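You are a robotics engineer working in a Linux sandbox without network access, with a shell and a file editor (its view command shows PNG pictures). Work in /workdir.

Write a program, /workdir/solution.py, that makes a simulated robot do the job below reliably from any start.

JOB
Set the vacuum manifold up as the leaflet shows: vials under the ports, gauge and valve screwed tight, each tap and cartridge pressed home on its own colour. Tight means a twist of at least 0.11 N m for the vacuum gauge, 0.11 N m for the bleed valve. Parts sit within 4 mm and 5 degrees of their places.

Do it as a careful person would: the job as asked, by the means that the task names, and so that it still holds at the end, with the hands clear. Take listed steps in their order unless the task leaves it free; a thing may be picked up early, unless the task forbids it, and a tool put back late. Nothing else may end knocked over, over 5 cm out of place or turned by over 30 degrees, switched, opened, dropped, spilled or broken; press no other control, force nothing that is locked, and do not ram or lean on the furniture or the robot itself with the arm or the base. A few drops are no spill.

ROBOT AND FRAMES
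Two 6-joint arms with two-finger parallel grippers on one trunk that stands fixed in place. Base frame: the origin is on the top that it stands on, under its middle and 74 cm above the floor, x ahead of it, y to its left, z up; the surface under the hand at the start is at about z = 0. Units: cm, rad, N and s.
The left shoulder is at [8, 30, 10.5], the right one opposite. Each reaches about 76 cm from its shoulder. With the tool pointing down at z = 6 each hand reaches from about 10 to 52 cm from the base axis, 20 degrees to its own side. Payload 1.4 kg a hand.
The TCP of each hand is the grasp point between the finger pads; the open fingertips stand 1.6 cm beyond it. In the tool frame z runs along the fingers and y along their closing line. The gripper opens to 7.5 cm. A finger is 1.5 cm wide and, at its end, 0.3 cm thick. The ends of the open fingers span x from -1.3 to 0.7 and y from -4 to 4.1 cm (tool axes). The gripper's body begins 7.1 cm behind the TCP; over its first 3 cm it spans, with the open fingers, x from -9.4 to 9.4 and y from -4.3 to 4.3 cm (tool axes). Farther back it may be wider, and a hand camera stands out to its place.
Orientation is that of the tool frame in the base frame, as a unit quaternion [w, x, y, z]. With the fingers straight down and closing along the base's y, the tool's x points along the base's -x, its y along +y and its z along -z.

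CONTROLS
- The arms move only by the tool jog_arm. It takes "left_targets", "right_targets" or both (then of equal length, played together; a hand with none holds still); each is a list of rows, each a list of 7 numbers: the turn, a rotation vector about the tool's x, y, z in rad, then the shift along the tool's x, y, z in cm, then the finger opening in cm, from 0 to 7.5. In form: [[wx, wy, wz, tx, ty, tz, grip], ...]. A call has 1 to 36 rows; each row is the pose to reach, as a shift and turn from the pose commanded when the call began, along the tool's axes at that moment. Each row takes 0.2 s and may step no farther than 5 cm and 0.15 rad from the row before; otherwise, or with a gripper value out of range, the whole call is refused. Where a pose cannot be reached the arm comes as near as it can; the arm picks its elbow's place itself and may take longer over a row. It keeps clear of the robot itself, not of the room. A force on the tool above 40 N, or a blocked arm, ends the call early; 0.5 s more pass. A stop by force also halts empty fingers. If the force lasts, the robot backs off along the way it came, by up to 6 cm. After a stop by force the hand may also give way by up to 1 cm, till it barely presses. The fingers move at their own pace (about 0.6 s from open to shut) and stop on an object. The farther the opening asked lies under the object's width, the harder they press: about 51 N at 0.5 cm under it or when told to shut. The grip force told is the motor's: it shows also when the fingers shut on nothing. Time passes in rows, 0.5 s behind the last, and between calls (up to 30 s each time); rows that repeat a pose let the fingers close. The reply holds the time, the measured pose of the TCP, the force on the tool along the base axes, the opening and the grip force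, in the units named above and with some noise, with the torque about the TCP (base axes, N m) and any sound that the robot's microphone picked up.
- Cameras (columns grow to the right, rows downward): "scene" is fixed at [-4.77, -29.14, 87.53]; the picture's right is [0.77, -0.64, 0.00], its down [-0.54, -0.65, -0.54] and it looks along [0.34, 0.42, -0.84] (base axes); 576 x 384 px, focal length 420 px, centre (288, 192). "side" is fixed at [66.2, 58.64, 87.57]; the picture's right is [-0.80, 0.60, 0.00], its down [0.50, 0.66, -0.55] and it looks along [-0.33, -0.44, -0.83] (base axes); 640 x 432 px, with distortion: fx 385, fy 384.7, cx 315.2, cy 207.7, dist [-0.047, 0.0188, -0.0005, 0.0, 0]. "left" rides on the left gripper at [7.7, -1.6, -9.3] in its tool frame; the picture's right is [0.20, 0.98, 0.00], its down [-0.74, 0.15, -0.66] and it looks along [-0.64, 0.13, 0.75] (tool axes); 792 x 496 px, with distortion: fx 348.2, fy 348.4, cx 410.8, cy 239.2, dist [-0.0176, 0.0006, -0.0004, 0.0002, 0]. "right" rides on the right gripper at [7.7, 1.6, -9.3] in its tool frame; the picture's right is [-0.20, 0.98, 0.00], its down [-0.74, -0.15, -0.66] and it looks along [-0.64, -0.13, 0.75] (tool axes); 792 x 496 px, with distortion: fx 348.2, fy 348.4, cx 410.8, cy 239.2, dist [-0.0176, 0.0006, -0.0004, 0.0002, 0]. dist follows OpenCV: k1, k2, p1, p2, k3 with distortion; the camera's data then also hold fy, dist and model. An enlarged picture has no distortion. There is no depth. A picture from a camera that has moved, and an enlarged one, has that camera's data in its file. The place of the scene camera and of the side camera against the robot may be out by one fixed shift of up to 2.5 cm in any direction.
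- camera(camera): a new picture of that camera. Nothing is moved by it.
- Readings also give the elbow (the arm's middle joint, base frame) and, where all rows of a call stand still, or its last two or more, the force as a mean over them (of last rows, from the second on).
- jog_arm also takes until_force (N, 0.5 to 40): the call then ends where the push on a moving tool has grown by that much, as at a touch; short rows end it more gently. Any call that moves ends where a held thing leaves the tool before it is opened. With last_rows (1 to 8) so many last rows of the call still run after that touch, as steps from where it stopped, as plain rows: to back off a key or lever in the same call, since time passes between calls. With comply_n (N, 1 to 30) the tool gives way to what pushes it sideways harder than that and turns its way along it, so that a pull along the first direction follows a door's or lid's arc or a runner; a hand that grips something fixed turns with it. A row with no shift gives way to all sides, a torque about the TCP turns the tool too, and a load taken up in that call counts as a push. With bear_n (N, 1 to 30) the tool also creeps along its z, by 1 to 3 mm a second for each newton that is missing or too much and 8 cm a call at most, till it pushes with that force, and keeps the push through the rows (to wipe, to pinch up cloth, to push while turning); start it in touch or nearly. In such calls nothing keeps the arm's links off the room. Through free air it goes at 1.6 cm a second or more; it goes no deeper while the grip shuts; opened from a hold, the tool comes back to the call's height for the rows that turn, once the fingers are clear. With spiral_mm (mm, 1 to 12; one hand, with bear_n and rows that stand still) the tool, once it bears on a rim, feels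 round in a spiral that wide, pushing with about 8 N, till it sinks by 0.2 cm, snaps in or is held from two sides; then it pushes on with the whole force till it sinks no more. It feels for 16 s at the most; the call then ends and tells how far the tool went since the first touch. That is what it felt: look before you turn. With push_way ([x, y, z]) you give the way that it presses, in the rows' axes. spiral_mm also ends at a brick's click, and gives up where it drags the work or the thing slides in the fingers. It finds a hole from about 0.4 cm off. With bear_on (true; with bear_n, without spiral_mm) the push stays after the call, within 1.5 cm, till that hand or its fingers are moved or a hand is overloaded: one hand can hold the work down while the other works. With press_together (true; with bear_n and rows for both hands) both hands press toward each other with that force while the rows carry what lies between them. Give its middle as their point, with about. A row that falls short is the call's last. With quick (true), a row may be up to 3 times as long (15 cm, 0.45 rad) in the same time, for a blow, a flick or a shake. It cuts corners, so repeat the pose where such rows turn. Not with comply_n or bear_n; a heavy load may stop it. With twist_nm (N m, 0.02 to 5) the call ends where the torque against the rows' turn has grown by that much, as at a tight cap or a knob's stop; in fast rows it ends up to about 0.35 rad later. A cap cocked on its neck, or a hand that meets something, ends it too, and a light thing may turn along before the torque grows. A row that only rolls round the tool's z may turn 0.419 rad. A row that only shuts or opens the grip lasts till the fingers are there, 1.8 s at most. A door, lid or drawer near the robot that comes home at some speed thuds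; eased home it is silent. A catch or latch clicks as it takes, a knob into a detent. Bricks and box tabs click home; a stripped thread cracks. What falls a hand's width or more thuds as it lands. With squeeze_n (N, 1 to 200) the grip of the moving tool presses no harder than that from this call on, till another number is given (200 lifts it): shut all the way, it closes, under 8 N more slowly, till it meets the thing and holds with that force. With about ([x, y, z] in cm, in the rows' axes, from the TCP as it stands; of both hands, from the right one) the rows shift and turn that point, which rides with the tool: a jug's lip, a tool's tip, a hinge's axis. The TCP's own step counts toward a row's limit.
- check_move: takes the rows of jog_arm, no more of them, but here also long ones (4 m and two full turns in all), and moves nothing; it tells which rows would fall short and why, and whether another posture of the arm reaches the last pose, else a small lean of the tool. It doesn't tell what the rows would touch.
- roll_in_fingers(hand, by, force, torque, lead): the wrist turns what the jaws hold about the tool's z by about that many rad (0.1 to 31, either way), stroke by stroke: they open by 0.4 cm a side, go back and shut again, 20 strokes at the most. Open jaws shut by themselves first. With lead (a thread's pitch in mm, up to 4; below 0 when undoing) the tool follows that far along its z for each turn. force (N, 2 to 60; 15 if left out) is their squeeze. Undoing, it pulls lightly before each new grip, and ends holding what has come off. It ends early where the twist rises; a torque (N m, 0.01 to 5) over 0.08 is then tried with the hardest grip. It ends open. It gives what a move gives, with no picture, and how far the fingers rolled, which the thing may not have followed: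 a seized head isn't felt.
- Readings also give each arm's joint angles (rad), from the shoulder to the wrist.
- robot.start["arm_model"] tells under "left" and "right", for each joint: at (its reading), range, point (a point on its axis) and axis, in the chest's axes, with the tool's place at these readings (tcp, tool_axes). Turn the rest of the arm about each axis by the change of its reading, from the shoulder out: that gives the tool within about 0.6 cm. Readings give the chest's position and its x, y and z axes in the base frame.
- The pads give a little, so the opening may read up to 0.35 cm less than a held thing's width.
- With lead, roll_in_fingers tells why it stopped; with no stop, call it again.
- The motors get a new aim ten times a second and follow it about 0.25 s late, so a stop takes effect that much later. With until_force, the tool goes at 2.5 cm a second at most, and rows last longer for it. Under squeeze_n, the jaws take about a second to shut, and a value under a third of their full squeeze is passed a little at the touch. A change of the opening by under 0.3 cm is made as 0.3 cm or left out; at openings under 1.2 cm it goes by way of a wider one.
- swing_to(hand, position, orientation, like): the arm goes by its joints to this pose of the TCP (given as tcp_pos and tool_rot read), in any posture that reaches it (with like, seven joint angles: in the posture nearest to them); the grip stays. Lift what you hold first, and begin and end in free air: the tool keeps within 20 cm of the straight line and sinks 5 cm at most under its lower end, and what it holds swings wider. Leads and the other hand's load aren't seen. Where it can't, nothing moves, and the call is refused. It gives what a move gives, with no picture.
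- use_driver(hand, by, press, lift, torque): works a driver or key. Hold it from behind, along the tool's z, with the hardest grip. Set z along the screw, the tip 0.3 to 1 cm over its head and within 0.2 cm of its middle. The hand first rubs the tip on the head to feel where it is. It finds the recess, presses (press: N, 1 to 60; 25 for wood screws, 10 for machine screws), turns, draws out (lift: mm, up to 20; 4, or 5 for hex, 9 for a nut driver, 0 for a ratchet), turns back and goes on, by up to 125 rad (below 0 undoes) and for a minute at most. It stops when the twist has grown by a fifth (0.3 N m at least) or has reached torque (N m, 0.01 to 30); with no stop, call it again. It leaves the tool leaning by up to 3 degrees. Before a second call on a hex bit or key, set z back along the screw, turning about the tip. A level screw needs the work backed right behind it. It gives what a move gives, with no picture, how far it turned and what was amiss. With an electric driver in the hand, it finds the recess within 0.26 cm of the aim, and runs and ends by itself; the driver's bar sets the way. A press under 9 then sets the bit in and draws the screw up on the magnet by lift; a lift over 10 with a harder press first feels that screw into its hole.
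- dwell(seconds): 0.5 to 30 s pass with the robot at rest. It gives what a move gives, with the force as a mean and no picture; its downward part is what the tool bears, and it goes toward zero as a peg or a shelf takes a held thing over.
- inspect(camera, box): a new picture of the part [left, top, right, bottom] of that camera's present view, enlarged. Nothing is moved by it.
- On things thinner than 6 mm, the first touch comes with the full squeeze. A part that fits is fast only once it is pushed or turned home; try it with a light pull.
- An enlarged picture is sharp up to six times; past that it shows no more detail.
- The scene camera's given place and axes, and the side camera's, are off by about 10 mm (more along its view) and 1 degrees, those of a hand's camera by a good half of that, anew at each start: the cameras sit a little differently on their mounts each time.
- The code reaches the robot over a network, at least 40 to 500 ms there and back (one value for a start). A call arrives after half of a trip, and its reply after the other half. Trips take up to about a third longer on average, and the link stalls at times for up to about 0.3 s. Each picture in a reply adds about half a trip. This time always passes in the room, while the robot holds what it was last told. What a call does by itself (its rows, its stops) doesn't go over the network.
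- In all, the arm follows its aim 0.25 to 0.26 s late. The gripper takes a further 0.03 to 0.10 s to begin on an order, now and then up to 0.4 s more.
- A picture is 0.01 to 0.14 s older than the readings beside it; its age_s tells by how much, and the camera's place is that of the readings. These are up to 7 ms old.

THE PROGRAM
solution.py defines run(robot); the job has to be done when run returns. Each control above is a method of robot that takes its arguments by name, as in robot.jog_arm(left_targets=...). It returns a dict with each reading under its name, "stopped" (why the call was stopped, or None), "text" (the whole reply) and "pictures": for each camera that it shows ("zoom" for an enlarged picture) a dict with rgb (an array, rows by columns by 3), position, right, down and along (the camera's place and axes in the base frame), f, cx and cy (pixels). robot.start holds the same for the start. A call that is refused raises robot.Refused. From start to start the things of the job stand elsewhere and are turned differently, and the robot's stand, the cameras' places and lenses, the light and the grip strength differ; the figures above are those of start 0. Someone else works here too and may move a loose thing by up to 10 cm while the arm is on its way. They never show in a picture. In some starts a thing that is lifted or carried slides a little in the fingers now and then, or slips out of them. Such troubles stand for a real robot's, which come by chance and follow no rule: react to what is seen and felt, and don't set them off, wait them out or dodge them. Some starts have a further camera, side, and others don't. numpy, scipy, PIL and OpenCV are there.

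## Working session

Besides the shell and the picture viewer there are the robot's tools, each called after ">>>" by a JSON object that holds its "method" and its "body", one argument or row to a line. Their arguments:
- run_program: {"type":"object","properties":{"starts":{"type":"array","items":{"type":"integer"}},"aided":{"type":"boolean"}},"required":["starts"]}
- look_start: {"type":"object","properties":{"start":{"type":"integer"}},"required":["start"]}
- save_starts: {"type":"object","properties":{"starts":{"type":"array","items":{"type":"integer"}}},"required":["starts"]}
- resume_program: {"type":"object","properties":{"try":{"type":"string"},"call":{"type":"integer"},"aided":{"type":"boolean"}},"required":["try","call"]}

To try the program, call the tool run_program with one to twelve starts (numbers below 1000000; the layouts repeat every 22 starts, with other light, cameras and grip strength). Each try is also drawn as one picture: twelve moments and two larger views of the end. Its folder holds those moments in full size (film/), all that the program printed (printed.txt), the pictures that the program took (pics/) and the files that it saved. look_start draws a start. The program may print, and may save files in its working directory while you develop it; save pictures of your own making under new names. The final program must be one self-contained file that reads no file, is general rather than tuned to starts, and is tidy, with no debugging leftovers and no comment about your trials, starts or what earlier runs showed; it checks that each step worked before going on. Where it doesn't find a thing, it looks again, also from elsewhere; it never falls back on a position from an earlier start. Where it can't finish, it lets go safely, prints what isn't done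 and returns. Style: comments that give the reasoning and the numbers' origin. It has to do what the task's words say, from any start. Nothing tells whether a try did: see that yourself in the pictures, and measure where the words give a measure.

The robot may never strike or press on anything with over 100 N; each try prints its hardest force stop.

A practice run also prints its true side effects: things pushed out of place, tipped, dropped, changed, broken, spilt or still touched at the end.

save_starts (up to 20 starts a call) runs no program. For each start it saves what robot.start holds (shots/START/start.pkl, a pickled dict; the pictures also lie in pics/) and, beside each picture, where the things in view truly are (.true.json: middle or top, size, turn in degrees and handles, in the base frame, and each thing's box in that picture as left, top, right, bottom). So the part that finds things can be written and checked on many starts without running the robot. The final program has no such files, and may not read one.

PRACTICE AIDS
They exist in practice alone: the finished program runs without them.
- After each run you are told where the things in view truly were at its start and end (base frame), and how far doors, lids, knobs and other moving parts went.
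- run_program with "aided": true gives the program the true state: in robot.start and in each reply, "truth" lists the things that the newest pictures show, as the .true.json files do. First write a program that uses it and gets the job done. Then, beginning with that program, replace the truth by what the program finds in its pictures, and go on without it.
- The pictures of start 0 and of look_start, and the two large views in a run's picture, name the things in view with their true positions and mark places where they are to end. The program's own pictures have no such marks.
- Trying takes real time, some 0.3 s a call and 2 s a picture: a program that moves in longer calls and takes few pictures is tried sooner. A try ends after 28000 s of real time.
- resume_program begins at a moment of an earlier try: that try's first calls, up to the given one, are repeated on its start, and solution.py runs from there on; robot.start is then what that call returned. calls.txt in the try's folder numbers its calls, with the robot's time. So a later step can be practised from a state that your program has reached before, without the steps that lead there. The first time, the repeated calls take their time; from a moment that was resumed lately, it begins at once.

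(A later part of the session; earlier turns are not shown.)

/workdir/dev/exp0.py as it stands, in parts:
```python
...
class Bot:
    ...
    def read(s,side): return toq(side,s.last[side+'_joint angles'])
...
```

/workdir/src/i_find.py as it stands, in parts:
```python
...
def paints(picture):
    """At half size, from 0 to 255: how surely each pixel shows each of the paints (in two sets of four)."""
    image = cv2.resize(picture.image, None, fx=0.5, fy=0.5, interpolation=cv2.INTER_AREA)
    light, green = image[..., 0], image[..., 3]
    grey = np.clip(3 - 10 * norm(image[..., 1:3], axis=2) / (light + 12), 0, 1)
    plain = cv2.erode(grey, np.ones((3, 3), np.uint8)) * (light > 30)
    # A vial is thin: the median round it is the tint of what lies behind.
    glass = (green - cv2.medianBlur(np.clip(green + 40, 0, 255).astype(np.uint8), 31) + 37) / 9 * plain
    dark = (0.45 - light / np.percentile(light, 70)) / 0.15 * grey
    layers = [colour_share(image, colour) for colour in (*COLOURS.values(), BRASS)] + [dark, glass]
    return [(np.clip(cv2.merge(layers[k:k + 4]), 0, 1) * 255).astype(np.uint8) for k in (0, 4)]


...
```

```bash
cd /workdir; cat src/j_survey.py; cat solution.py; cat dev/harness.py dev/fake.py dev/r1.py dev/sv.py dev/q1.py
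```

```text
from i_find import *  #dev
from harness import log  #dev


# ======================================================================================
# The first look round: calibrate both arms and picture the whole bench
# ======================================================================================

def point_doubt(points, covariance):
    """The largest standard deviation (cm) of points of a thing whose pose has this covariance."""
    J = np.concatenate([-skew(points), np.broadcast_to(np.eye(3), (len(points), 3, 3))], 2)
    return np.sqrt(np.einsum("nij,jk,nik->n", J, covariance, J).max() / 3)


class Scout:
    def __init__(self, robot):
        self.world, self.survey = World(), Survey()
        self.world.arms = self.arms = {side: Arm(robot, model) for side, model in self.survey.arms.items()}
        self.eyes = Eyes(robot, self.world, self.survey)
        self.pictures, self.sighted, self.calibrating = [], set(), True
        add = self.world.add
        self.holders, self.leaflet = add(Thing("holders", holders_shape())), add(Thing("leaflet", leaflet_shape()))
        self.rack, self.cover = add(Thing("rack", rack_shape())), add(Thing("cover", cover_shape()))
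        self.walls, self.unseen = add(Thing("walls", walls_shape())), add(Thing("unseen", unseen_shape()))
        self.unseen.pose, self.tank = np.eye(4), add(Thing("tank", tank_shape()))
        self.vials = [add(Thing(f"vial {k + 1}", vial_shape(), "vial")) for k in range(5)]
        self.fittings = [add(Thing("gauge", gauge_shape())), add(Thing("valve", valve_shape()))]
        self.taps, self.cartridges = ([add(Thing(f"{name} {kind}", shape(colour), kind, name)) for name, colour in COLOURS.items()]
                                      for kind, shape in (("tap", tap_shape), ("cartridge", cartridge_shape)))
        self.parts = self.vials + self.fittings + self.taps + self.cartridges

    def other(self, arm):
        return self.arms["left" if arm.side == "right" else "right"]

    def nearest(self, point):
        return self.arms["left" if point[1] > 0 else "right"]

    def park(self, arm):
        """Fold an arm up over its own side of the bench. The right one has the wall beside it."""
        outward = 0.9 if arm.side == "left" else -0.6 if self.walls.pose[1, 3] < -27 else 0
        q = np.array([outward, -0.55, 1.45, 1.2, 0, 0])
        if np.abs(arm.q - q).max() > 0.1:
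            travel(self.world, arm, arm.model.tool(q))

    def reach(self, arm, M, opening=None):
        """Travel to a tool pose. The other arm makes way if it has to."""
        other, Q = self.other(arm), between(arm.side, arm.q, arm.model.solve(M)[0], 5)
        if other.load is None and self.world.room(arm, Q[-1:], arm.grip, 4, self.world.things.values())[0].min() < 4:
            self.park(other)
        try:
            travel(self.world, arm, M, opening)
        except NoWay:
            if other.load is not None:
                raise
            self.park(other)
            travel(self.world, arm, M, opening)

    def go(self, arm, q, opening=7.5):
        """Take an arm to a posture for a picture. False if there is no way."""
        try:
            travel(self.world, arm, arm.model.tool(q), opening)
        except NoWay:
            return False
        return True

    def snap(self, arm):
        picture = self.eyes.take(arm)
        self.pictures.append(picture)
        if self.calibrating:
            if len(self.survey.finger_sightings[arm.side]) < 5:
                self.sight_fingers(picture)
            for thing in (self.holders, self.cover, self.rack):
                self.sight(thing, picture)
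            self.solve()
        return picture

    def sight_fingers(self, picture):
        """The fingers in a picture tie the camera to the place where things are gripped."""
        shape, tool = fingers_shape(picture.opening), self.survey.arms[picture.side].tool(picture.q)
        first = not self.survey.finger_sightings[picture.side]
        guesses = slide(shape, tool, picture, 1.5, keep=3) if first else [tool]
        result = max((fit(shape, M, [picture], spread(1, 0.7), narrowing(0.6 if first else 0.2, 0.06))
                      for M in guesses), key=lambda r: r.score)
        if result.score > 0.5:
            self.survey.add_fingers(picture, result)

    def sight(self, thing, picture):
        if (thing, picture) in self.sighted:
            return
        screens, result = self.world.screens(picture, [thing]), None
        if thing.mark is not None:
            outline = Outline(picture, thing.shape, thing.pose, screens)
            if len(outline.points) < 0.3 * outline.all or norm(thing.pose[:3, 3] - picture.pose[:3, 3]) > 55:
                return
            doubt = self.survey.doubt(picture.side, picture.q, thing.pose, thing.mark)
            reach = 0.25 + 2.5 * point_doubt(outline.points, doubt)
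            if reach < 1.3:
                result = fit(thing.shape, thing.pose, [picture], 4 * doubt + spread(0.3, 0.1),
                             narrowing(reach, 0.12), lambda p: screens)
                # Once it lies on the right edges, the picture alone is to speak.
                result = fit(thing.shape, result.pose, [picture], spread(3, 1), (0.15, 0.1), lambda p: screens)
        if result is None or result.score < 0.5:
            result = find_pattern(thing, picture, screens) if thing.kind in PATTERNS else None
        if result is None or (thing.mark is not None and norm(result.pose[:3, 3] - thing.pose[:3, 3]) > 9):
            return
        if thing.mark is None:
            if result.score < 0.6 or result.seen < 150:
                return
            thing.mark = Mark(result.pose)
        self.sighted.add((thing, picture))
        self.survey.add(picture, thing.mark, result)

    def solve(self):
        self.survey.solve(3)
        for thing in self.world.things.values():
            if thing.mark is not None:
                thing.pose = thing.mark.pose
        for picture in self.pictures:
            before = picture.pose
            self.survey.update(picture)
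            picture.robot = [s.moved(picture.pose @ inv(before)) for s in picture.robot]
        if self.holders.pose is not None:
            self.walls.pose = self.holders.pose

    def find_holders(self):
        """The right hand starts beside them. Till they are found, it keeps to the room that it started in."""
        arm = self.arms["right"]
        beside = arm.tool[1, 3]
        self.walls.pose = flat(40, beside + 27)
        for each in self.arms.values():
            each.anchor(each.read - [0, 0.4, 0, 0.15, 0, 0])
        self.park(self.arms["left"])
        patch = np.array(list(itertools.product(np.linspace(-11, 11, 5), np.linspace(-13, 26, 7), [2])))
        for off in (24, 24, 10, 38, 24, 0):
            P = patch + [40, beside + off, 0]
            Q = self.eyes.viewpoints(arm, P.mean(0), (28, 40), (50, 90))
            worth = self.eyes.shown(arm.side, arm.model.camera(Q), P, arm.grip).mean(1) + RANDOM.uniform(0, 0.2, len(Q))
            if any(self.go(arm, q) for q in Q[np.argsort(-worth)[:4]]):
                self.snap(arm)
            if self.holders.mark is not None:
                return
        raise Trouble("the holder blocks were not found")

    def calibration_view(self, arm):
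        """Go where a sighting of a known thing tells most about the arm's flaws."""
        marked = [t for t in (self.holders, self.cover, self.rack) if t.mark is not None]
        Q = self.eyes.viewpoints(arm, [t.pose[:3, 3] + [0, 0, 3] for t in marked], (20, 42), (30, 90), 300)
        cameras, worth = arm.model.camera(Q), np.zeros(len(Q))
        for thing in marked:
            P = apply(thing.pose, thing.shape.edges[::12, :3])
            share = self.eyes.shown(arm.side, cameras, P, arm.grip).mean(1)
            far = norm(cameras[:, :3, 3] - thing.pose[:3, 3], axis=1)
            # A whole thing seen from 25 cm gives its pose to about 0.15 degrees and 0.04 cm.
            sharp = np.linalg.inv(spread(0.15, 0.04)) * (share ** 2 * (share > 0.55) * (25 / far) ** 3)[:, None, None]
            gain = np.linalg.slogdet(np.eye(6) + sharp @ self.survey.doubt(arm.side, Q, thing.pose, thing.mark))[1]
            worth = np.maximum(worth, gain) + 0.2 * np.minimum(worth, gain)
        for k in np.argsort(0.3 * np.abs(Q - arm.q).max(1) - worth)[:4]:
            if self.go(arm, Q[k]):
                return self.snap(arm)

    def bench_points(self):
        x, y = np.meshgrid(np.arange(9, 68, 2.5), np.arange(-34, 76, 2.5) + self.holders.pose[1, 3])
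        P = np.c_[x.ravel(), y.ravel(), np.full(x.size, 0.8)]
        local = apply(inv(self.holders.pose), P)
        solids = self.world.fixed + self.holders.solids
        return P[(np.min([s.gap(P) for s in solids], 0) > 0.5) & ~((local[:, 0] > 20) & (np.abs(local[:, 1] - 25) < 23))]

    def covering_view(self, arm, P, distance=(24, 45), elevation=(45, 90), but=()):
        """Take the picture that adds most to what the pictures so far show of the points P."""
        solids = [s for t in self.world.things.values() if t.kind not in ("unseen", "vial", "walls") and t not in but
                  for s in t.solids]

        def sights(side, cameras):
            rays = cameras[:, None, :3, 3] - P
            sharp = np.minimum(1.35 * distance[0] / norm(rays, axis=2), 1) ** 2 * np.minimum(unit(rays)[..., 2] / 0.6, 1)
            return self.eyes.shown(side, cameras, P, 7.5, solids) * sharp, unit(rays)

        had = [sights(p.side, p.pose[None]) for p in self.pictures]
        lack = np.exp(-1.2 * sum((w[0] for w, _ in had), np.zeros(len(P))))
        Q = self.eyes.viewpoints(arm, RANDOM.choice(P, 60, p=lack / lack.sum()), distance, elevation, 70)
        if not len(Q):
            return
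        worth, rays = sights(arm.side, arm.model.camera(Q))
        for w, known in had:        # a second look from the same side tells little
            worth = worth * (1 - 0.7 * w * ((rays * known).sum(2) > 0.93))
        worth = worth @ lack
        for k in np.argsort(-worth / (1 + 0.05 * np.abs(Q - arm.q).max(1)))[:4]:
            if self.go(arm, Q[k]):
                self.snap(arm)
                return

    def look_at(self, P, count, **options):
        arm = self.nearest(P.mean(0))
        if norm(self.other(arm).tool[:2, 3] - P.mean(0)[:2]) < 35:
            self.park(self.other(arm))
        for _ in range(count):
            self.covering_view(arm, P, **options)

    def views(self, but=()):
        return [View(p, self.world.screens(p, but)) for p in self.pictures]

    def find_big(self, thing, low, high, foot=0.0):
        thing.pose = None
        views = self.views()
        if thing is self.leaflet:       # it stands behind the holders
            guesses = [self.holders.pose @ flat(x, y, yaw) for x in (15.5, 19) for y in (22, 25, 28) for yaw in (-0.05, 0.05)]
        else:
            guesses = tank_guesses(views, low, high) if thing is self.tank else plate_guesses(thing, views, low, high, foot)
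        result = fit_big(thing, guesses, views, self.world)
        log("big", thing.name, round(result.score, 2), result.seen, result.pose[:2, 3], round(np.degrees(yaw_of(result.pose))))  #dev
        if result.score > 0.3:
            thing.pose, thing.score = result.pose, result.score

    def search(self, things, P, rounds=6):
        """Find these things near the points P in the pictures so far, and take more pictures till they are sure."""
        low, high = np.r_[P.min(0)[:2] - 5, 0.6], np.r_[P.max(0)[:2] + 5, P[:, 2].max() + 6.3]
        big, parts = ([t for t in things if (t.kind in KINDS) == small] for small in (False, True))
        for thing in things:
            thing.pose = None
        for thing in big:
            for k in range(rounds):
                self.find_big(thing, low - 8, high + 8)
                if thing.pose is not None and (k or thing.score > 0.6):
                    break
                if thing.pose is None:
                    for side in SIDES:
                        self.look_over(P, side, 2)
                else:       # once it is roughly known, picture all its corners at once
                    corners = apply(thing.pose, np.vstack([apply(s.M, lattice(-s.half, s.half, 2 * s.half.min()).reshape(-1, 3))
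                                                           for s in thing.shape.solids[:4 - 3 * (thing is self.leaflet)]]))
                    self.look_at(corners[::len(corners) // 60 + 1], 2, distance=(30, 45), elevation=(30, 70), but=[thing])
            if self.calibrating and thing in (self.rack, self.cover) and thing.pose is not None:
                thing.mark = Mark(thing.pose)
                for picture in self.pictures:
                    self.sight(thing, picture)
                self.solve()
        if self.tank.pose is not None and self.leaflet.pose is not None:
            self.unseen.pose = None
        for k in range(rounds):
            unsure = [t for t in parts if t.pose is None or (t.score < SURE and k < 2)]
            if not unsure:
                break
            for thing in unsure:
                thing.pose = None
            hints = find_parts(self.world, self.views(), unsure, low, high)
            log("parts", [(t.name, None if t.pose is None else round(float(t.score), 2)) for t in unsure if t.score < SURE or t.pose is None], len(hints))  #dev
            missing = any(t.pose is None for t in parts)
            if k == rounds - 1 or (k and not missing):
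                break
            hints.sort(key=lambda point: point[1])
            while hints:        # one picture serves all places near each other
                near = [point for point in hints if norm(point - hints[0]) < 16]
                hints = [point for point in hints if norm(point - hints[0]) >= 16]
                self.look_at(np.vstack([point + [[0, 0, 0.8], [0.7, 0, 0.3], [-0.7, 0, 0.3]] for point in near]), 2,
                             distance=(19, 28), but=[t for t in parts if t.score < SURE])
            for side in SIDES if missing and k else ():
                self.look_over(P, side, 2)

    def look_over(self, P, side, count):
        own = P[P[:, 1] * SIDES[side] > -3]
        if len(own):
            self.look_at(own, count)

    def look_round(self):
        self.find_holders()
        P = self.bench_points()
        for side in ("right", "left"):
            arm = self.arms[side]
            for _ in range(4):
                self.calibration_view(arm)
            self.look_over(P, side, 2 + (P[:, 1] * SIDES[side] > -3).sum() // 150)
            for _ in range(5):
                self.calibration_view(arm)
            if side == "right":
                self.park(arm)
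        for picture in self.pictures:
            for thing in (self.holders, self.cover):
                self.sight(thing, picture)
        self.solve()
        self.search([self.leaflet, self.tank, self.rack] + [self.cover] * (self.cover.pose is None) + self.parts, P)
        self.calibrating = False
import sys; sys.path[:0]=['/workdir/dev']
from harness import *
from j_survey import *
def run(robot):
    S=Scout(Tap(robot))
    try:
        S.look_round()
    except Exception: log(traceback.format_exc())
    log('missing',[t.name for t in S.world.things.values() if t.pose is None])
    save(S,'survey')
import sys,os,time,pickle,glob,traceback
sys.path[:0]=['/workdir/src','/workdir/dev']
import numpy as np,cv2
np.set_printoptions(precision=2,suppress=True,linewidth=190)
import b_vision
_log=[None]; STATE=dict(clock=0,calls=0,pics=0)
def log(*a):
    if _log[0] is None: _log[0]=open('log.txt','a',buffering=1) if 'runs' in os.getcwd() else sys.stdout
    print(f"[{STATE['calls']} t{STATE['clock']:.0f} c{time.process_time():.0f} p{STATE['pics']}]",*a,file=_log[0])
class Tap:
    def __init__(s,r): s.r=r; s.start=r.start; s.Refused=r.Refused; s.rec=[]
    def __getattr__(s,n):
        def call(**k):
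            STATE['calls']+=1; o=getattr(s.r,n)(**k); STATE['clock']=o.get('clock',STATE['clock'])
            for p in o.get('pictures',{}).values(): STATE['pics']+=1; p['id']=(os.getcwd(),STATE['pics'])
            if o.get('stopped'): log('STOPPED',n,o['stopped'])
            if 'truth' in o: STATE['truth']=o['truth']
            return o
        return call
_init=b_vision.Picture.__init__
def init(s,data,*a): _init(s,data,*a); s.id=data.get('id')
b_vision.Picture.__init__=init
def getstate(s):
    d=dict(s.__dict__)
    if d.get('id'): d.pop('rgb',None)
    for k in('evidence','depth'): d.pop(k,None)
    return d
def getattr_(s,n):
    if n=='rgb':
        f=sorted((x for x in glob.glob(f'{s.id[0]}/pics/*.png') if not x.split('/')[-1].startswith('000')),key=lambda x:int(x.split('/')[-1].split('_')[0])); s.rgb=cv2.imread(f[s.id[1]-1])[...,::-1].copy(); return s.rgb
    raise AttributeError(n)
b_vision.Picture.__getstate__=getstate; b_vision.Picture.__getattr__=getattr_
class P(pickle.Pickler):
    def persistent_id(s,o):
        if isinstance(o,Tap): return 'robot'
        if isinstance(o,b_vision.Shape): return 'shape'
def save(job,name):
    with open(name+'.pkl','wb') as f: P(f).dump(job)
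def restore(path,robot=None,shape=None):
    class U(pickle.Unpickler):
        def persistent_load(s,i): return robot if i=='robot' else None
    job=U(open(path,'rb')).load()
    import c_shapes as C
    for t in job.world.things.values():
        f=getattr(C,t.kind+'_shape',None)
        if f: t.shape=f(C.COLOURS[t.colour]) if t.colour else f(); t.pose=t.pose; t.__dict__.pop('balls',None)
    return job
from harness import *
from j_survey import *
import f_arm
class Fake:
    """kinematics only; pictures are the start's"""
    class Refused(Exception): pass
    def __init__(s,n):
        s.start=pickle.load(open(f'/workdir/shots/{n}/start.pkl','rb')); s.now={k:v for k,v in s.start.items() if k!='pictures'}; s.now['stopped']=None; s.M={}; s.rows=0
    def put(s,side,M):
        s.M[side]=M; q,room=inverse(side,M); assert room>-.06,(q,room); s.now[side+'_joint angles']=reading_of(side,q); return dict(s.now)
    def swing_to(s,hand,position,orientation,like): return s.put(hand,pose(Rotation.from_quat(np.roll(orientation,-1)).as_matrix(),position))
    def jog_arm(s,**k):
        side='left' if 'left_targets' in k else 'right'; R=np.array(k[side+'_targets']); s.rows+=len(R); s.now['clock']+=.2*len(R)+.5; s.now[side+'_opening']=R[-1,6]; return s.put(side,s.M[side]@from_twist(R[-1,:6]))
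    def camera(s,camera):
        C=s.M[camera]@MOUNTS[camera]; return dict(pictures={camera:dict(s.start['pictures'][camera],position=C[:3,3],right=C[:3,0],down=C[:3,1],along=C[:3,2])})
if __name__=='__main__':
    for n,y in((0,-7),(2,-37)):
        S=Scout(Tap(Fake(n))); print([ (s,a.q) for s,a in S.arms.items()])
        def sight(thing,p):
            if thing is S.holders and thing.mark is None: thing.mark=Mark(flat(39.5,y),(.03,.02,0)); S.survey.marks.append(thing.mark)
        S.sight=sight; S.sight_fingers=lambda p:0; S.look_round(); log(len(S.pictures),[S.arms[s].tool[:3,3] for s in SIDES],S.arms['right'].model.tool(S.pictures[0].q)[:3,3])
# offline test of search(): stored pictures + a fake robot for further looks
from fake import *
from sv import *
for n in map(int,sys.argv[1:]):
    old=survey(n); F=Fake(n); S=Scout(Tap(F)); S.survey=S.eyes.survey=old.survey; S.pictures=old.pictures; S.sighted=set()
    for s,a in S.arms.items(): a.model=old.survey.arms[s]; a.anchor(old.arms[s].q)
    for k in('holders','cover'): getattr(S,k).mark=getattr(old,k).mark
    S.solve(); S.snap=lambda arm:log('snap',arm.side,arm.tool[:3,3])
    S.search([S.leaflet,S.tank,S.rack]+S.parts,S.bench_points(),3); log([t.name for t in S.parts if t.pose is None])
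from harness import *
from j_survey import *
import re,json
def draw(p,items,size=400,pad=25,centre=None,scale=None,gain=1):
    O=[Outline(p,s,M) for s,M in items]; uv=np.vstack([o.uv for o in O]+[np.zeros((0,2))])
    if centre is None:
        if not len(uv): uv=np.array([[0,0],p.size])
        centre=(uv.min(0)+uv.max(0))/2; scale=size/((uv.max(0)-uv.min(0)).max()+pad)
    A=np.array([[scale,0,size/2-scale*centre[0]],[0,scale,size/2-scale*centre[1]]])
    im=cv2.warpAffine(np.clip(p.rgb[...,::-1]*float(gain),0,255).astype(np.uint8),A,(size,size),flags=cv2.INTER_CUBIC)
    for o in O:
        off,ok=o.match(2) if len(o.uv) else ([],[])
        for u,k,f in zip(o.uv,ok,off):
            cv2.circle(im,tuple(((u*scale+A[:,2])*16).round().astype(int).tolist()),14,(0,255,0) if k and abs(f)<1 else (255,0,255),-1,cv2.LINE_AA,4)
    return im
def sheet(ims,cols,name='a'):
    ims=list(ims); ims+=[ims[0]*0]*(-len(ims)%cols)
    cv2.imwrite(f'/workdir/v/{name}.png',np.vstack([np.hstack(ims[i:i+cols]) for i in range(0,len(ims),cols)]))
def label(im,t): cv2.putText(im,str(t),(3,13),0,.45,(0,0,0),3); cv2.putText(im,str(t),(3,13),0,.45,(0,255,255),1); return im
def small(p,k=.3): return cv2.resize(p.rgb[...,::-1],(int(792*k),int(496*k)),interpolation=cv2.INTER_AREA)
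def survey(n): return restore(sorted(glob.glob(f'/workdir/runs/*_start{n}/survey.pkl'))[-1])
from sv import *
from i_find import *
def goals(T):
    R=T@shift(0,0,.7); C=T@shift(0,0,8); G={'rack':(R,10.3)}
    for k in range(5): G[f'vial {k+1}']=(R@shift(*PORTS[k],.25),9.5)
    G['cover']=(C,3.5)
    for n in BOSSES: G[n]=(C@shift(*BOSSES[n],BOSS_TOP-.3),2)
    for kind,z in(('tap',PORT_TOP-.78),('cartridge',PORT_TOP+2.05)):
        for k,c in enumerate(COLOURS): G[f'{c} {kind}']=(C@flat(*PORTS[k],-PI/2,z),2.5)
    return G
for n in map(int,sys.argv[1:]):
    S=restore(f'/tmp/found{n}.pkl'); W=S.world; S.unseen.pose=None; out=[]; t0=time.time()
    for name,(G,lift) in goals(S.tank.pose).items():
        t=W.things[name]
        if t.pose is not None:
            g=GRIPS[t.kind]; best=(np.inf,); ta=pu=''
            for arm in W.arms.values():
                a=Options(W,arm,t,t.pose,np.ones(len(g.poses),bool),True,4); b=Options(W,arm,t,G,np.ones(len(g.poses),bool),False,lift); c=a.cost+b.cost+g.costs; k=c.argmin()
                ta+=arm.side[0]*int(np.isfinite(a.cost).any()); pu+=arm.side[0]*int(np.isfinite(b.cost).any())
                if c[k]<best[0]: best=(c[k],arm.side[0],round(np.degrees(g.slants[k])))
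                if t.kind in BOSSES: pu+='!'*int(np.isfinite(b.cost[g.slants==0]).any())
            nm=name[0]+name.split()[-1][0] if ' ' in name else name[:3]
            out.append(f'{nm}:'+(f'{best[1]}{best[2]}/{best[0]:.1f}' if len(best)>1 else f'**({ta},{pu})')+('(noscrew)' if t.kind in BOSSES and '!' not in pu else ''))
        t.pose=G
    print(n,' '.join(out),round(time.time()-t0))
```

```bash
cd /workdir; python - <<'E'
import re
s=open('src/i_find.py').read()
s=s.replace("return [(np.clip(cv2.merge(layers[k:k + 4]), 0, 1) * 255).astype(np.uint8) for k in (0, 4)]","return [(np.clip(np.stack(layers[k:k + 4], -1), 0, 1) * 255).astype(np.uint8) for k in (0, 4)]")
open('src/i_find.py','w').write(s)
E
cd dev; time python r1.py 0 8; ls /workdir/v /workdir/runs /workdir/start0/pics
```

```text
[2 t0 c3 p0] big leaflet 0.49 530 [58.45 17.58] -1
[3 t6 c3 p0] snap left [48.84 24.19 41.05]
[4 t8 c3 p0] snap left [41.85 11.85 35.61]
[4 t8 c5 p0] big leaflet 0.49 530 [58.45 17.58] -1
[4 t8 c8 p0] big tank 0.39 1080 [22.9  19.33] 102
[5 t13 c8 p0] snap left [17.56 16.72 20.44]
[5 t13 c11 p0] big tank 0.39 1080 [22.9  19.33] 102
[5 t13 c14 p0] big rack 0.59 1814 [55.58 50.63] 161
[6 t16 c14 p0] snap left [34.69 38.95 22.94]
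[7 t22 c14 p0] snap left [43.29 59.79 23.87]
[7 t22 c17 p0] big rack 0.59 1814 [55.58 50.63] 161
[7 t22 c40 p0] parts [('vial 5', None), ('gauge', None), ('yellow tap', 0.49), ('green cartridge', 0.47)] 5
[8 t26 c40 p0] snap right [ 34.03 -23.58  12.28]
[9 t27 c40 p0] snap right [ 30.03 -22.71  15.32]
[10 t34 c40 p0] snap right [52.58 -9.08 12.9 ]
[11 t36 c40 p0] snap right [ 51.57 -14.27  16.31]
[13 t46 c40 p0] snap right [ 64.73 -10.94  15.45]
[14 t47 c40 p0] snap right [62.42 -7.97 16.42]
[15 t51 c40 p0] snap left [46.87 26.48 12.73]
[16 t54 c40 p0] snap left [50.94 29.72 13.65]
[16 t54 c50 p0] parts [('gauge', None), ('yellow tap', 0.5), ('green cartridge', 0.47)] 4
[17 t60 c50 p0] snap right [ 27.24 -14.79  12.98]
[18 t61 c50 p0] snap right [ 31.47 -14.61  12.81]
[19 t67 c50 p0] snap right [53.93 -9.48 13.01]
[20 t69 c50 p0] snap right [ 54.47 -14.8   14.34]
[21 t71 c50 p0] snap right [65.69 -8.59 15.59]
[22 t73 c50 p0] snap right [64.4  -9.07 15.1 ]
[23 t76 c50 p0] snap left [52.52 29.57 15.48]
[24 t78 c50 p0] snap left [50.74 32.59 12.53]
[25 t82 c50 p0] snap left [15.11  7.29 17.07]
[26 t87 c51 p0] snap left [14.61 52.21 11.78]
[27 t92 c51 p0] snap right [21.46 -5.04 20.17]
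[28 t94 c51 p0] snap right [13.81 -5.6  14.38]
[28 t94 c58 p0] parts [('gauge', None)] 2
[28 t94 c58 p0] ['gauge']
[30 t0 c59 p0] big leaflet 0.48 281 [57.39 19.68] -1
[31 t4 c60 p0] snap left [52.33 11.48 35.32]
[32 t7 c60 p0] snap left [48.55 28.18 40.25]
[32 t7 c61 p0] big leaflet 0.48 281 [57.39 19.68] -1
[32 t7 c64 p0] big tank 0.61 1582 [31.4  19.17] -92
[32 t7 c67 p0] big rack 0.71 2026 [43.32 45.2 ] 80
[32 t7 c88 p0] parts [('vial 5', 0.51), ('yellow tap', 0.53), ('green tap', 0.52), ('blue tap', 0.52), ('green cartridge', 0.46)] 5
[33 t13 c88 p0] snap right [ 43.35 -25.96  15.38]
[34 t15 c88 p0] snap right [ 42.52 -24.62  12.02]
[35 t19 c88 p0] snap right [20.27 -1.74 12.73]
[36 t21 c88 p0] snap right [19.25 -1.02 12.76]
[38 t28 c88 p0] snap left [51.33 10.88 13.18]
[39 t30 c88 p0] snap left [50.15  8.47 15.  ]
[39 t30 c96 p0] parts [('vial 5', 0.51), ('yellow tap', 0.54), ('green tap', 0.52), ('blue tap', 0.54), ('green cartridge', 0.45)] 5
[39 t30 c96 p0] []
/workdir/runs:
003_start2
004_start0
004_start1
004_start2
004_start3
005_start1
005_start23
005_start45
006_start0
006_start10
006_start13
006_start19
006_start2
006_start7
007_start0
007_start10
007_start19
007_start2
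007_start7
008_start0
008_start11
008_start2
009_start0
009_start1
009_start10
009_start2
009_start3
009_start4
009_start5
009_start6
009_start7
009_start8
009_start9

/workdir/start0/pics:
000_left.json
000_left.png
000_right.json
000_right.png
000_scene.json
000_scene.png
000_side.json
000_side.png

/workdir/v:
a.png
b.png
real	1m32.667s
user	1m35.102s
sys	0m0.610s
```

View /workdir/start0/pics/000_side.png

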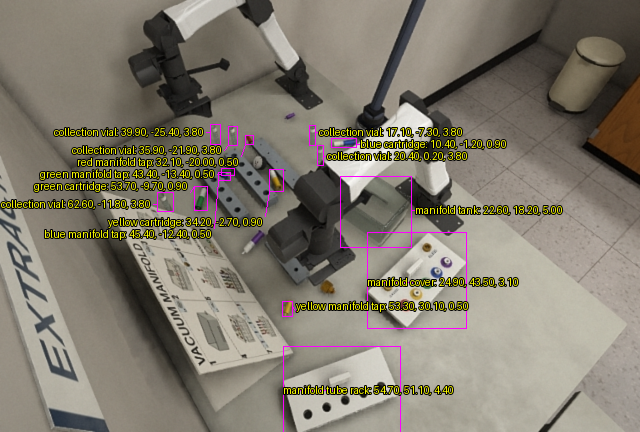

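```bash
cd /workdir; ls runs/007_start0 runs/007_start0/pics | head -80; cat runs/007_start0/calls.txt | head -60 | cut -c1-150
```

```text
runs/007_start0:
calls.txt
film
film.png
log.pkl
pics
printed.txt
rec.pkl
solution.py

runs/007_start0/pics:
000_left.json
000_left.png
000_right.json
000_right.png
000_scene.json
000_scene.png
000_side.json
000_side.png
008_left.json
008_left.png
009_zoom.json
009_zoom.png
011_left.json
011_left.png
012_zoom.json
012_zoom.png
015_left.json
015_left.png
016_zoom.json
016_zoom.png
018_left.json
018_left.png
019_zoom.json
019_zoom.png
022_left.json
022_left.png
023_zoom.json
023_zoom.png
025_left.json
025_left.png
026_zoom.json
026_zoom.png
028_left.json
028_left.png
029_zoom.json
029_zoom.png
032_left.json
032_left.png
033_zoom.json
033_zoom.png
035_left.json
035_left.png
036_zoom.json
036_zoom.png
038_left.json
038_left.png
039_zoom.json
039_zoom.png
042_left.json
042_left.png
043_zoom.json
043_zoom.png
045_left.json
045_left.png
046_zoom.json
046_zoom.png
050_right.json
050_right.png
051_zoom.json
051_zoom.png
054_right.json
054_right.png
055_zoom.json
055_zoom.png
057_right.json
057_right.png
058_zoom.json
058_zoom.png
060_right.json
1 1.1 s swing_to
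2 2.1 s swing_to
3 4.7 s jog_arm
4 6.5 s jog_arm
5 11.8 s jog_arm
6 11.8 s camera
7 11.9 s inspect
8 14.1 s jog_arm
9 14.2 s camera
10 14.3 s inspect
11 17.1 s jog_arm
12 17.1 s camera
13 17.2 s inspect
14 21.2 s jog_arm
15 21.3 s camera
16 21.4 s inspect
17 22.8 s jog_arm
18 22.8 s camera
19 22.9 s inspect
20 24.7 s jog_arm
21 24.8 s camera
22 24.9 s inspect
23 27.1 s jog_arm
24 27.1 s camera
25 27.2 s inspect
26 29.4 s jog_arm
27 29.5 s camera
28 29.6 s inspect
29 31.0 s jog_arm
30 31.1 s camera
31 31.1 s inspect
32 32.2 s jog_arm
33 32.3 s camera
34 32.4 s inspect
35 38.0 s jog_arm
36 38.1 s camera
37 38.2 s inspect
38 40.0 s jog_arm
39 40.0 s camera
40 40.1 s inspect
41 45.9 s jog_arm
42 49.6 s jog_arm
43 49.6 s camera
44 49.7 s inspect
45 51.8 s jog_arm
46 51.9 s camera
47 52.0 s inspect
48 53.8 s jog_arm
49 53.8 s camera
50 53.9 s inspect
51 55.3 s jog_arm
52 55.4 s camera
53 55.5 s inspect
54 57.7 s jog_arm
55 57.8 s camera
56 57.8 s inspect
57 62.9 s jog_arm
58 62.9 s camera
59 63.0 s inspect
60 65.2 s jog_arm
```

View /workdir/runs/007_start0/pics/036_zoom.png

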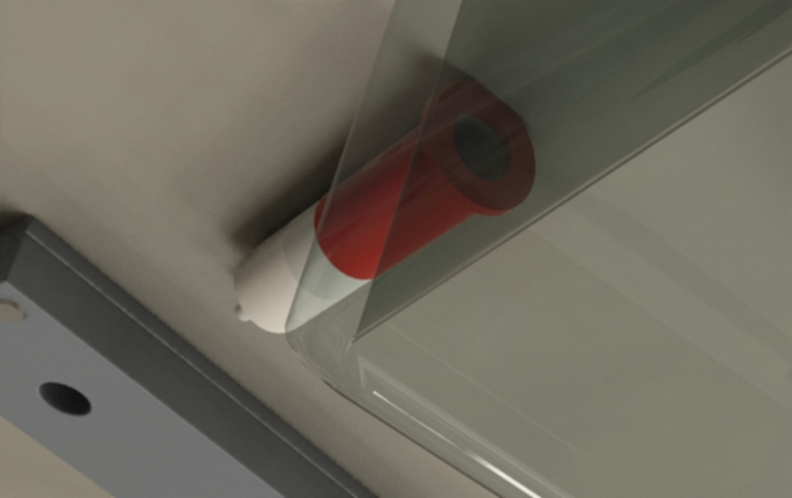

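View /workdir/runs/007_start0/pics/043_zoom.png

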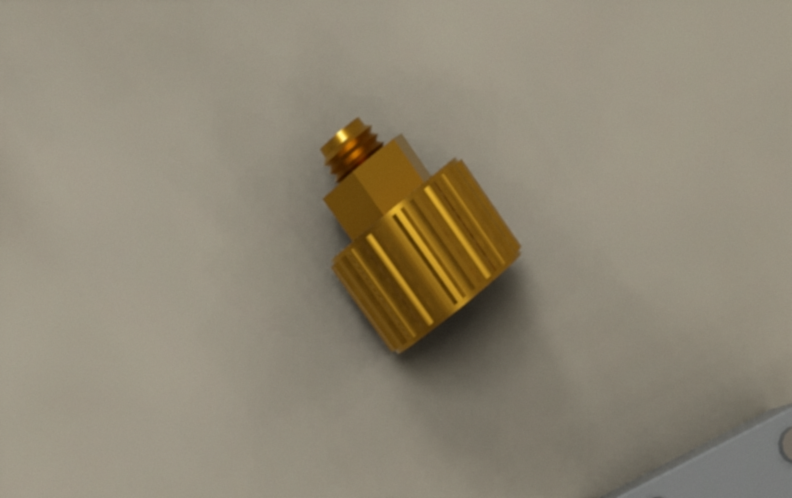

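```bash
cd /workdir; rm -f v/*.png; python - <<'E'
import cv2,glob,numpy as np
fs=sorted(glob.glob('runs/007_start0/pics/*zoom.png'))
ims=[cv2.putText(cv2.resize(cv2.imread(f),(264,165)),f.split('/')[-1][:3],(3,15),0,.5,(0,255,255),1) for f in fs]
ims+=[ims[0]*0]*(-len(ims)%4)
cv2.imwrite('v/a.png',np.vstack([np.hstack(ims[i:i+4]) for i in range(0,len(ims),4)]))
E
```

```text
(no output)
```

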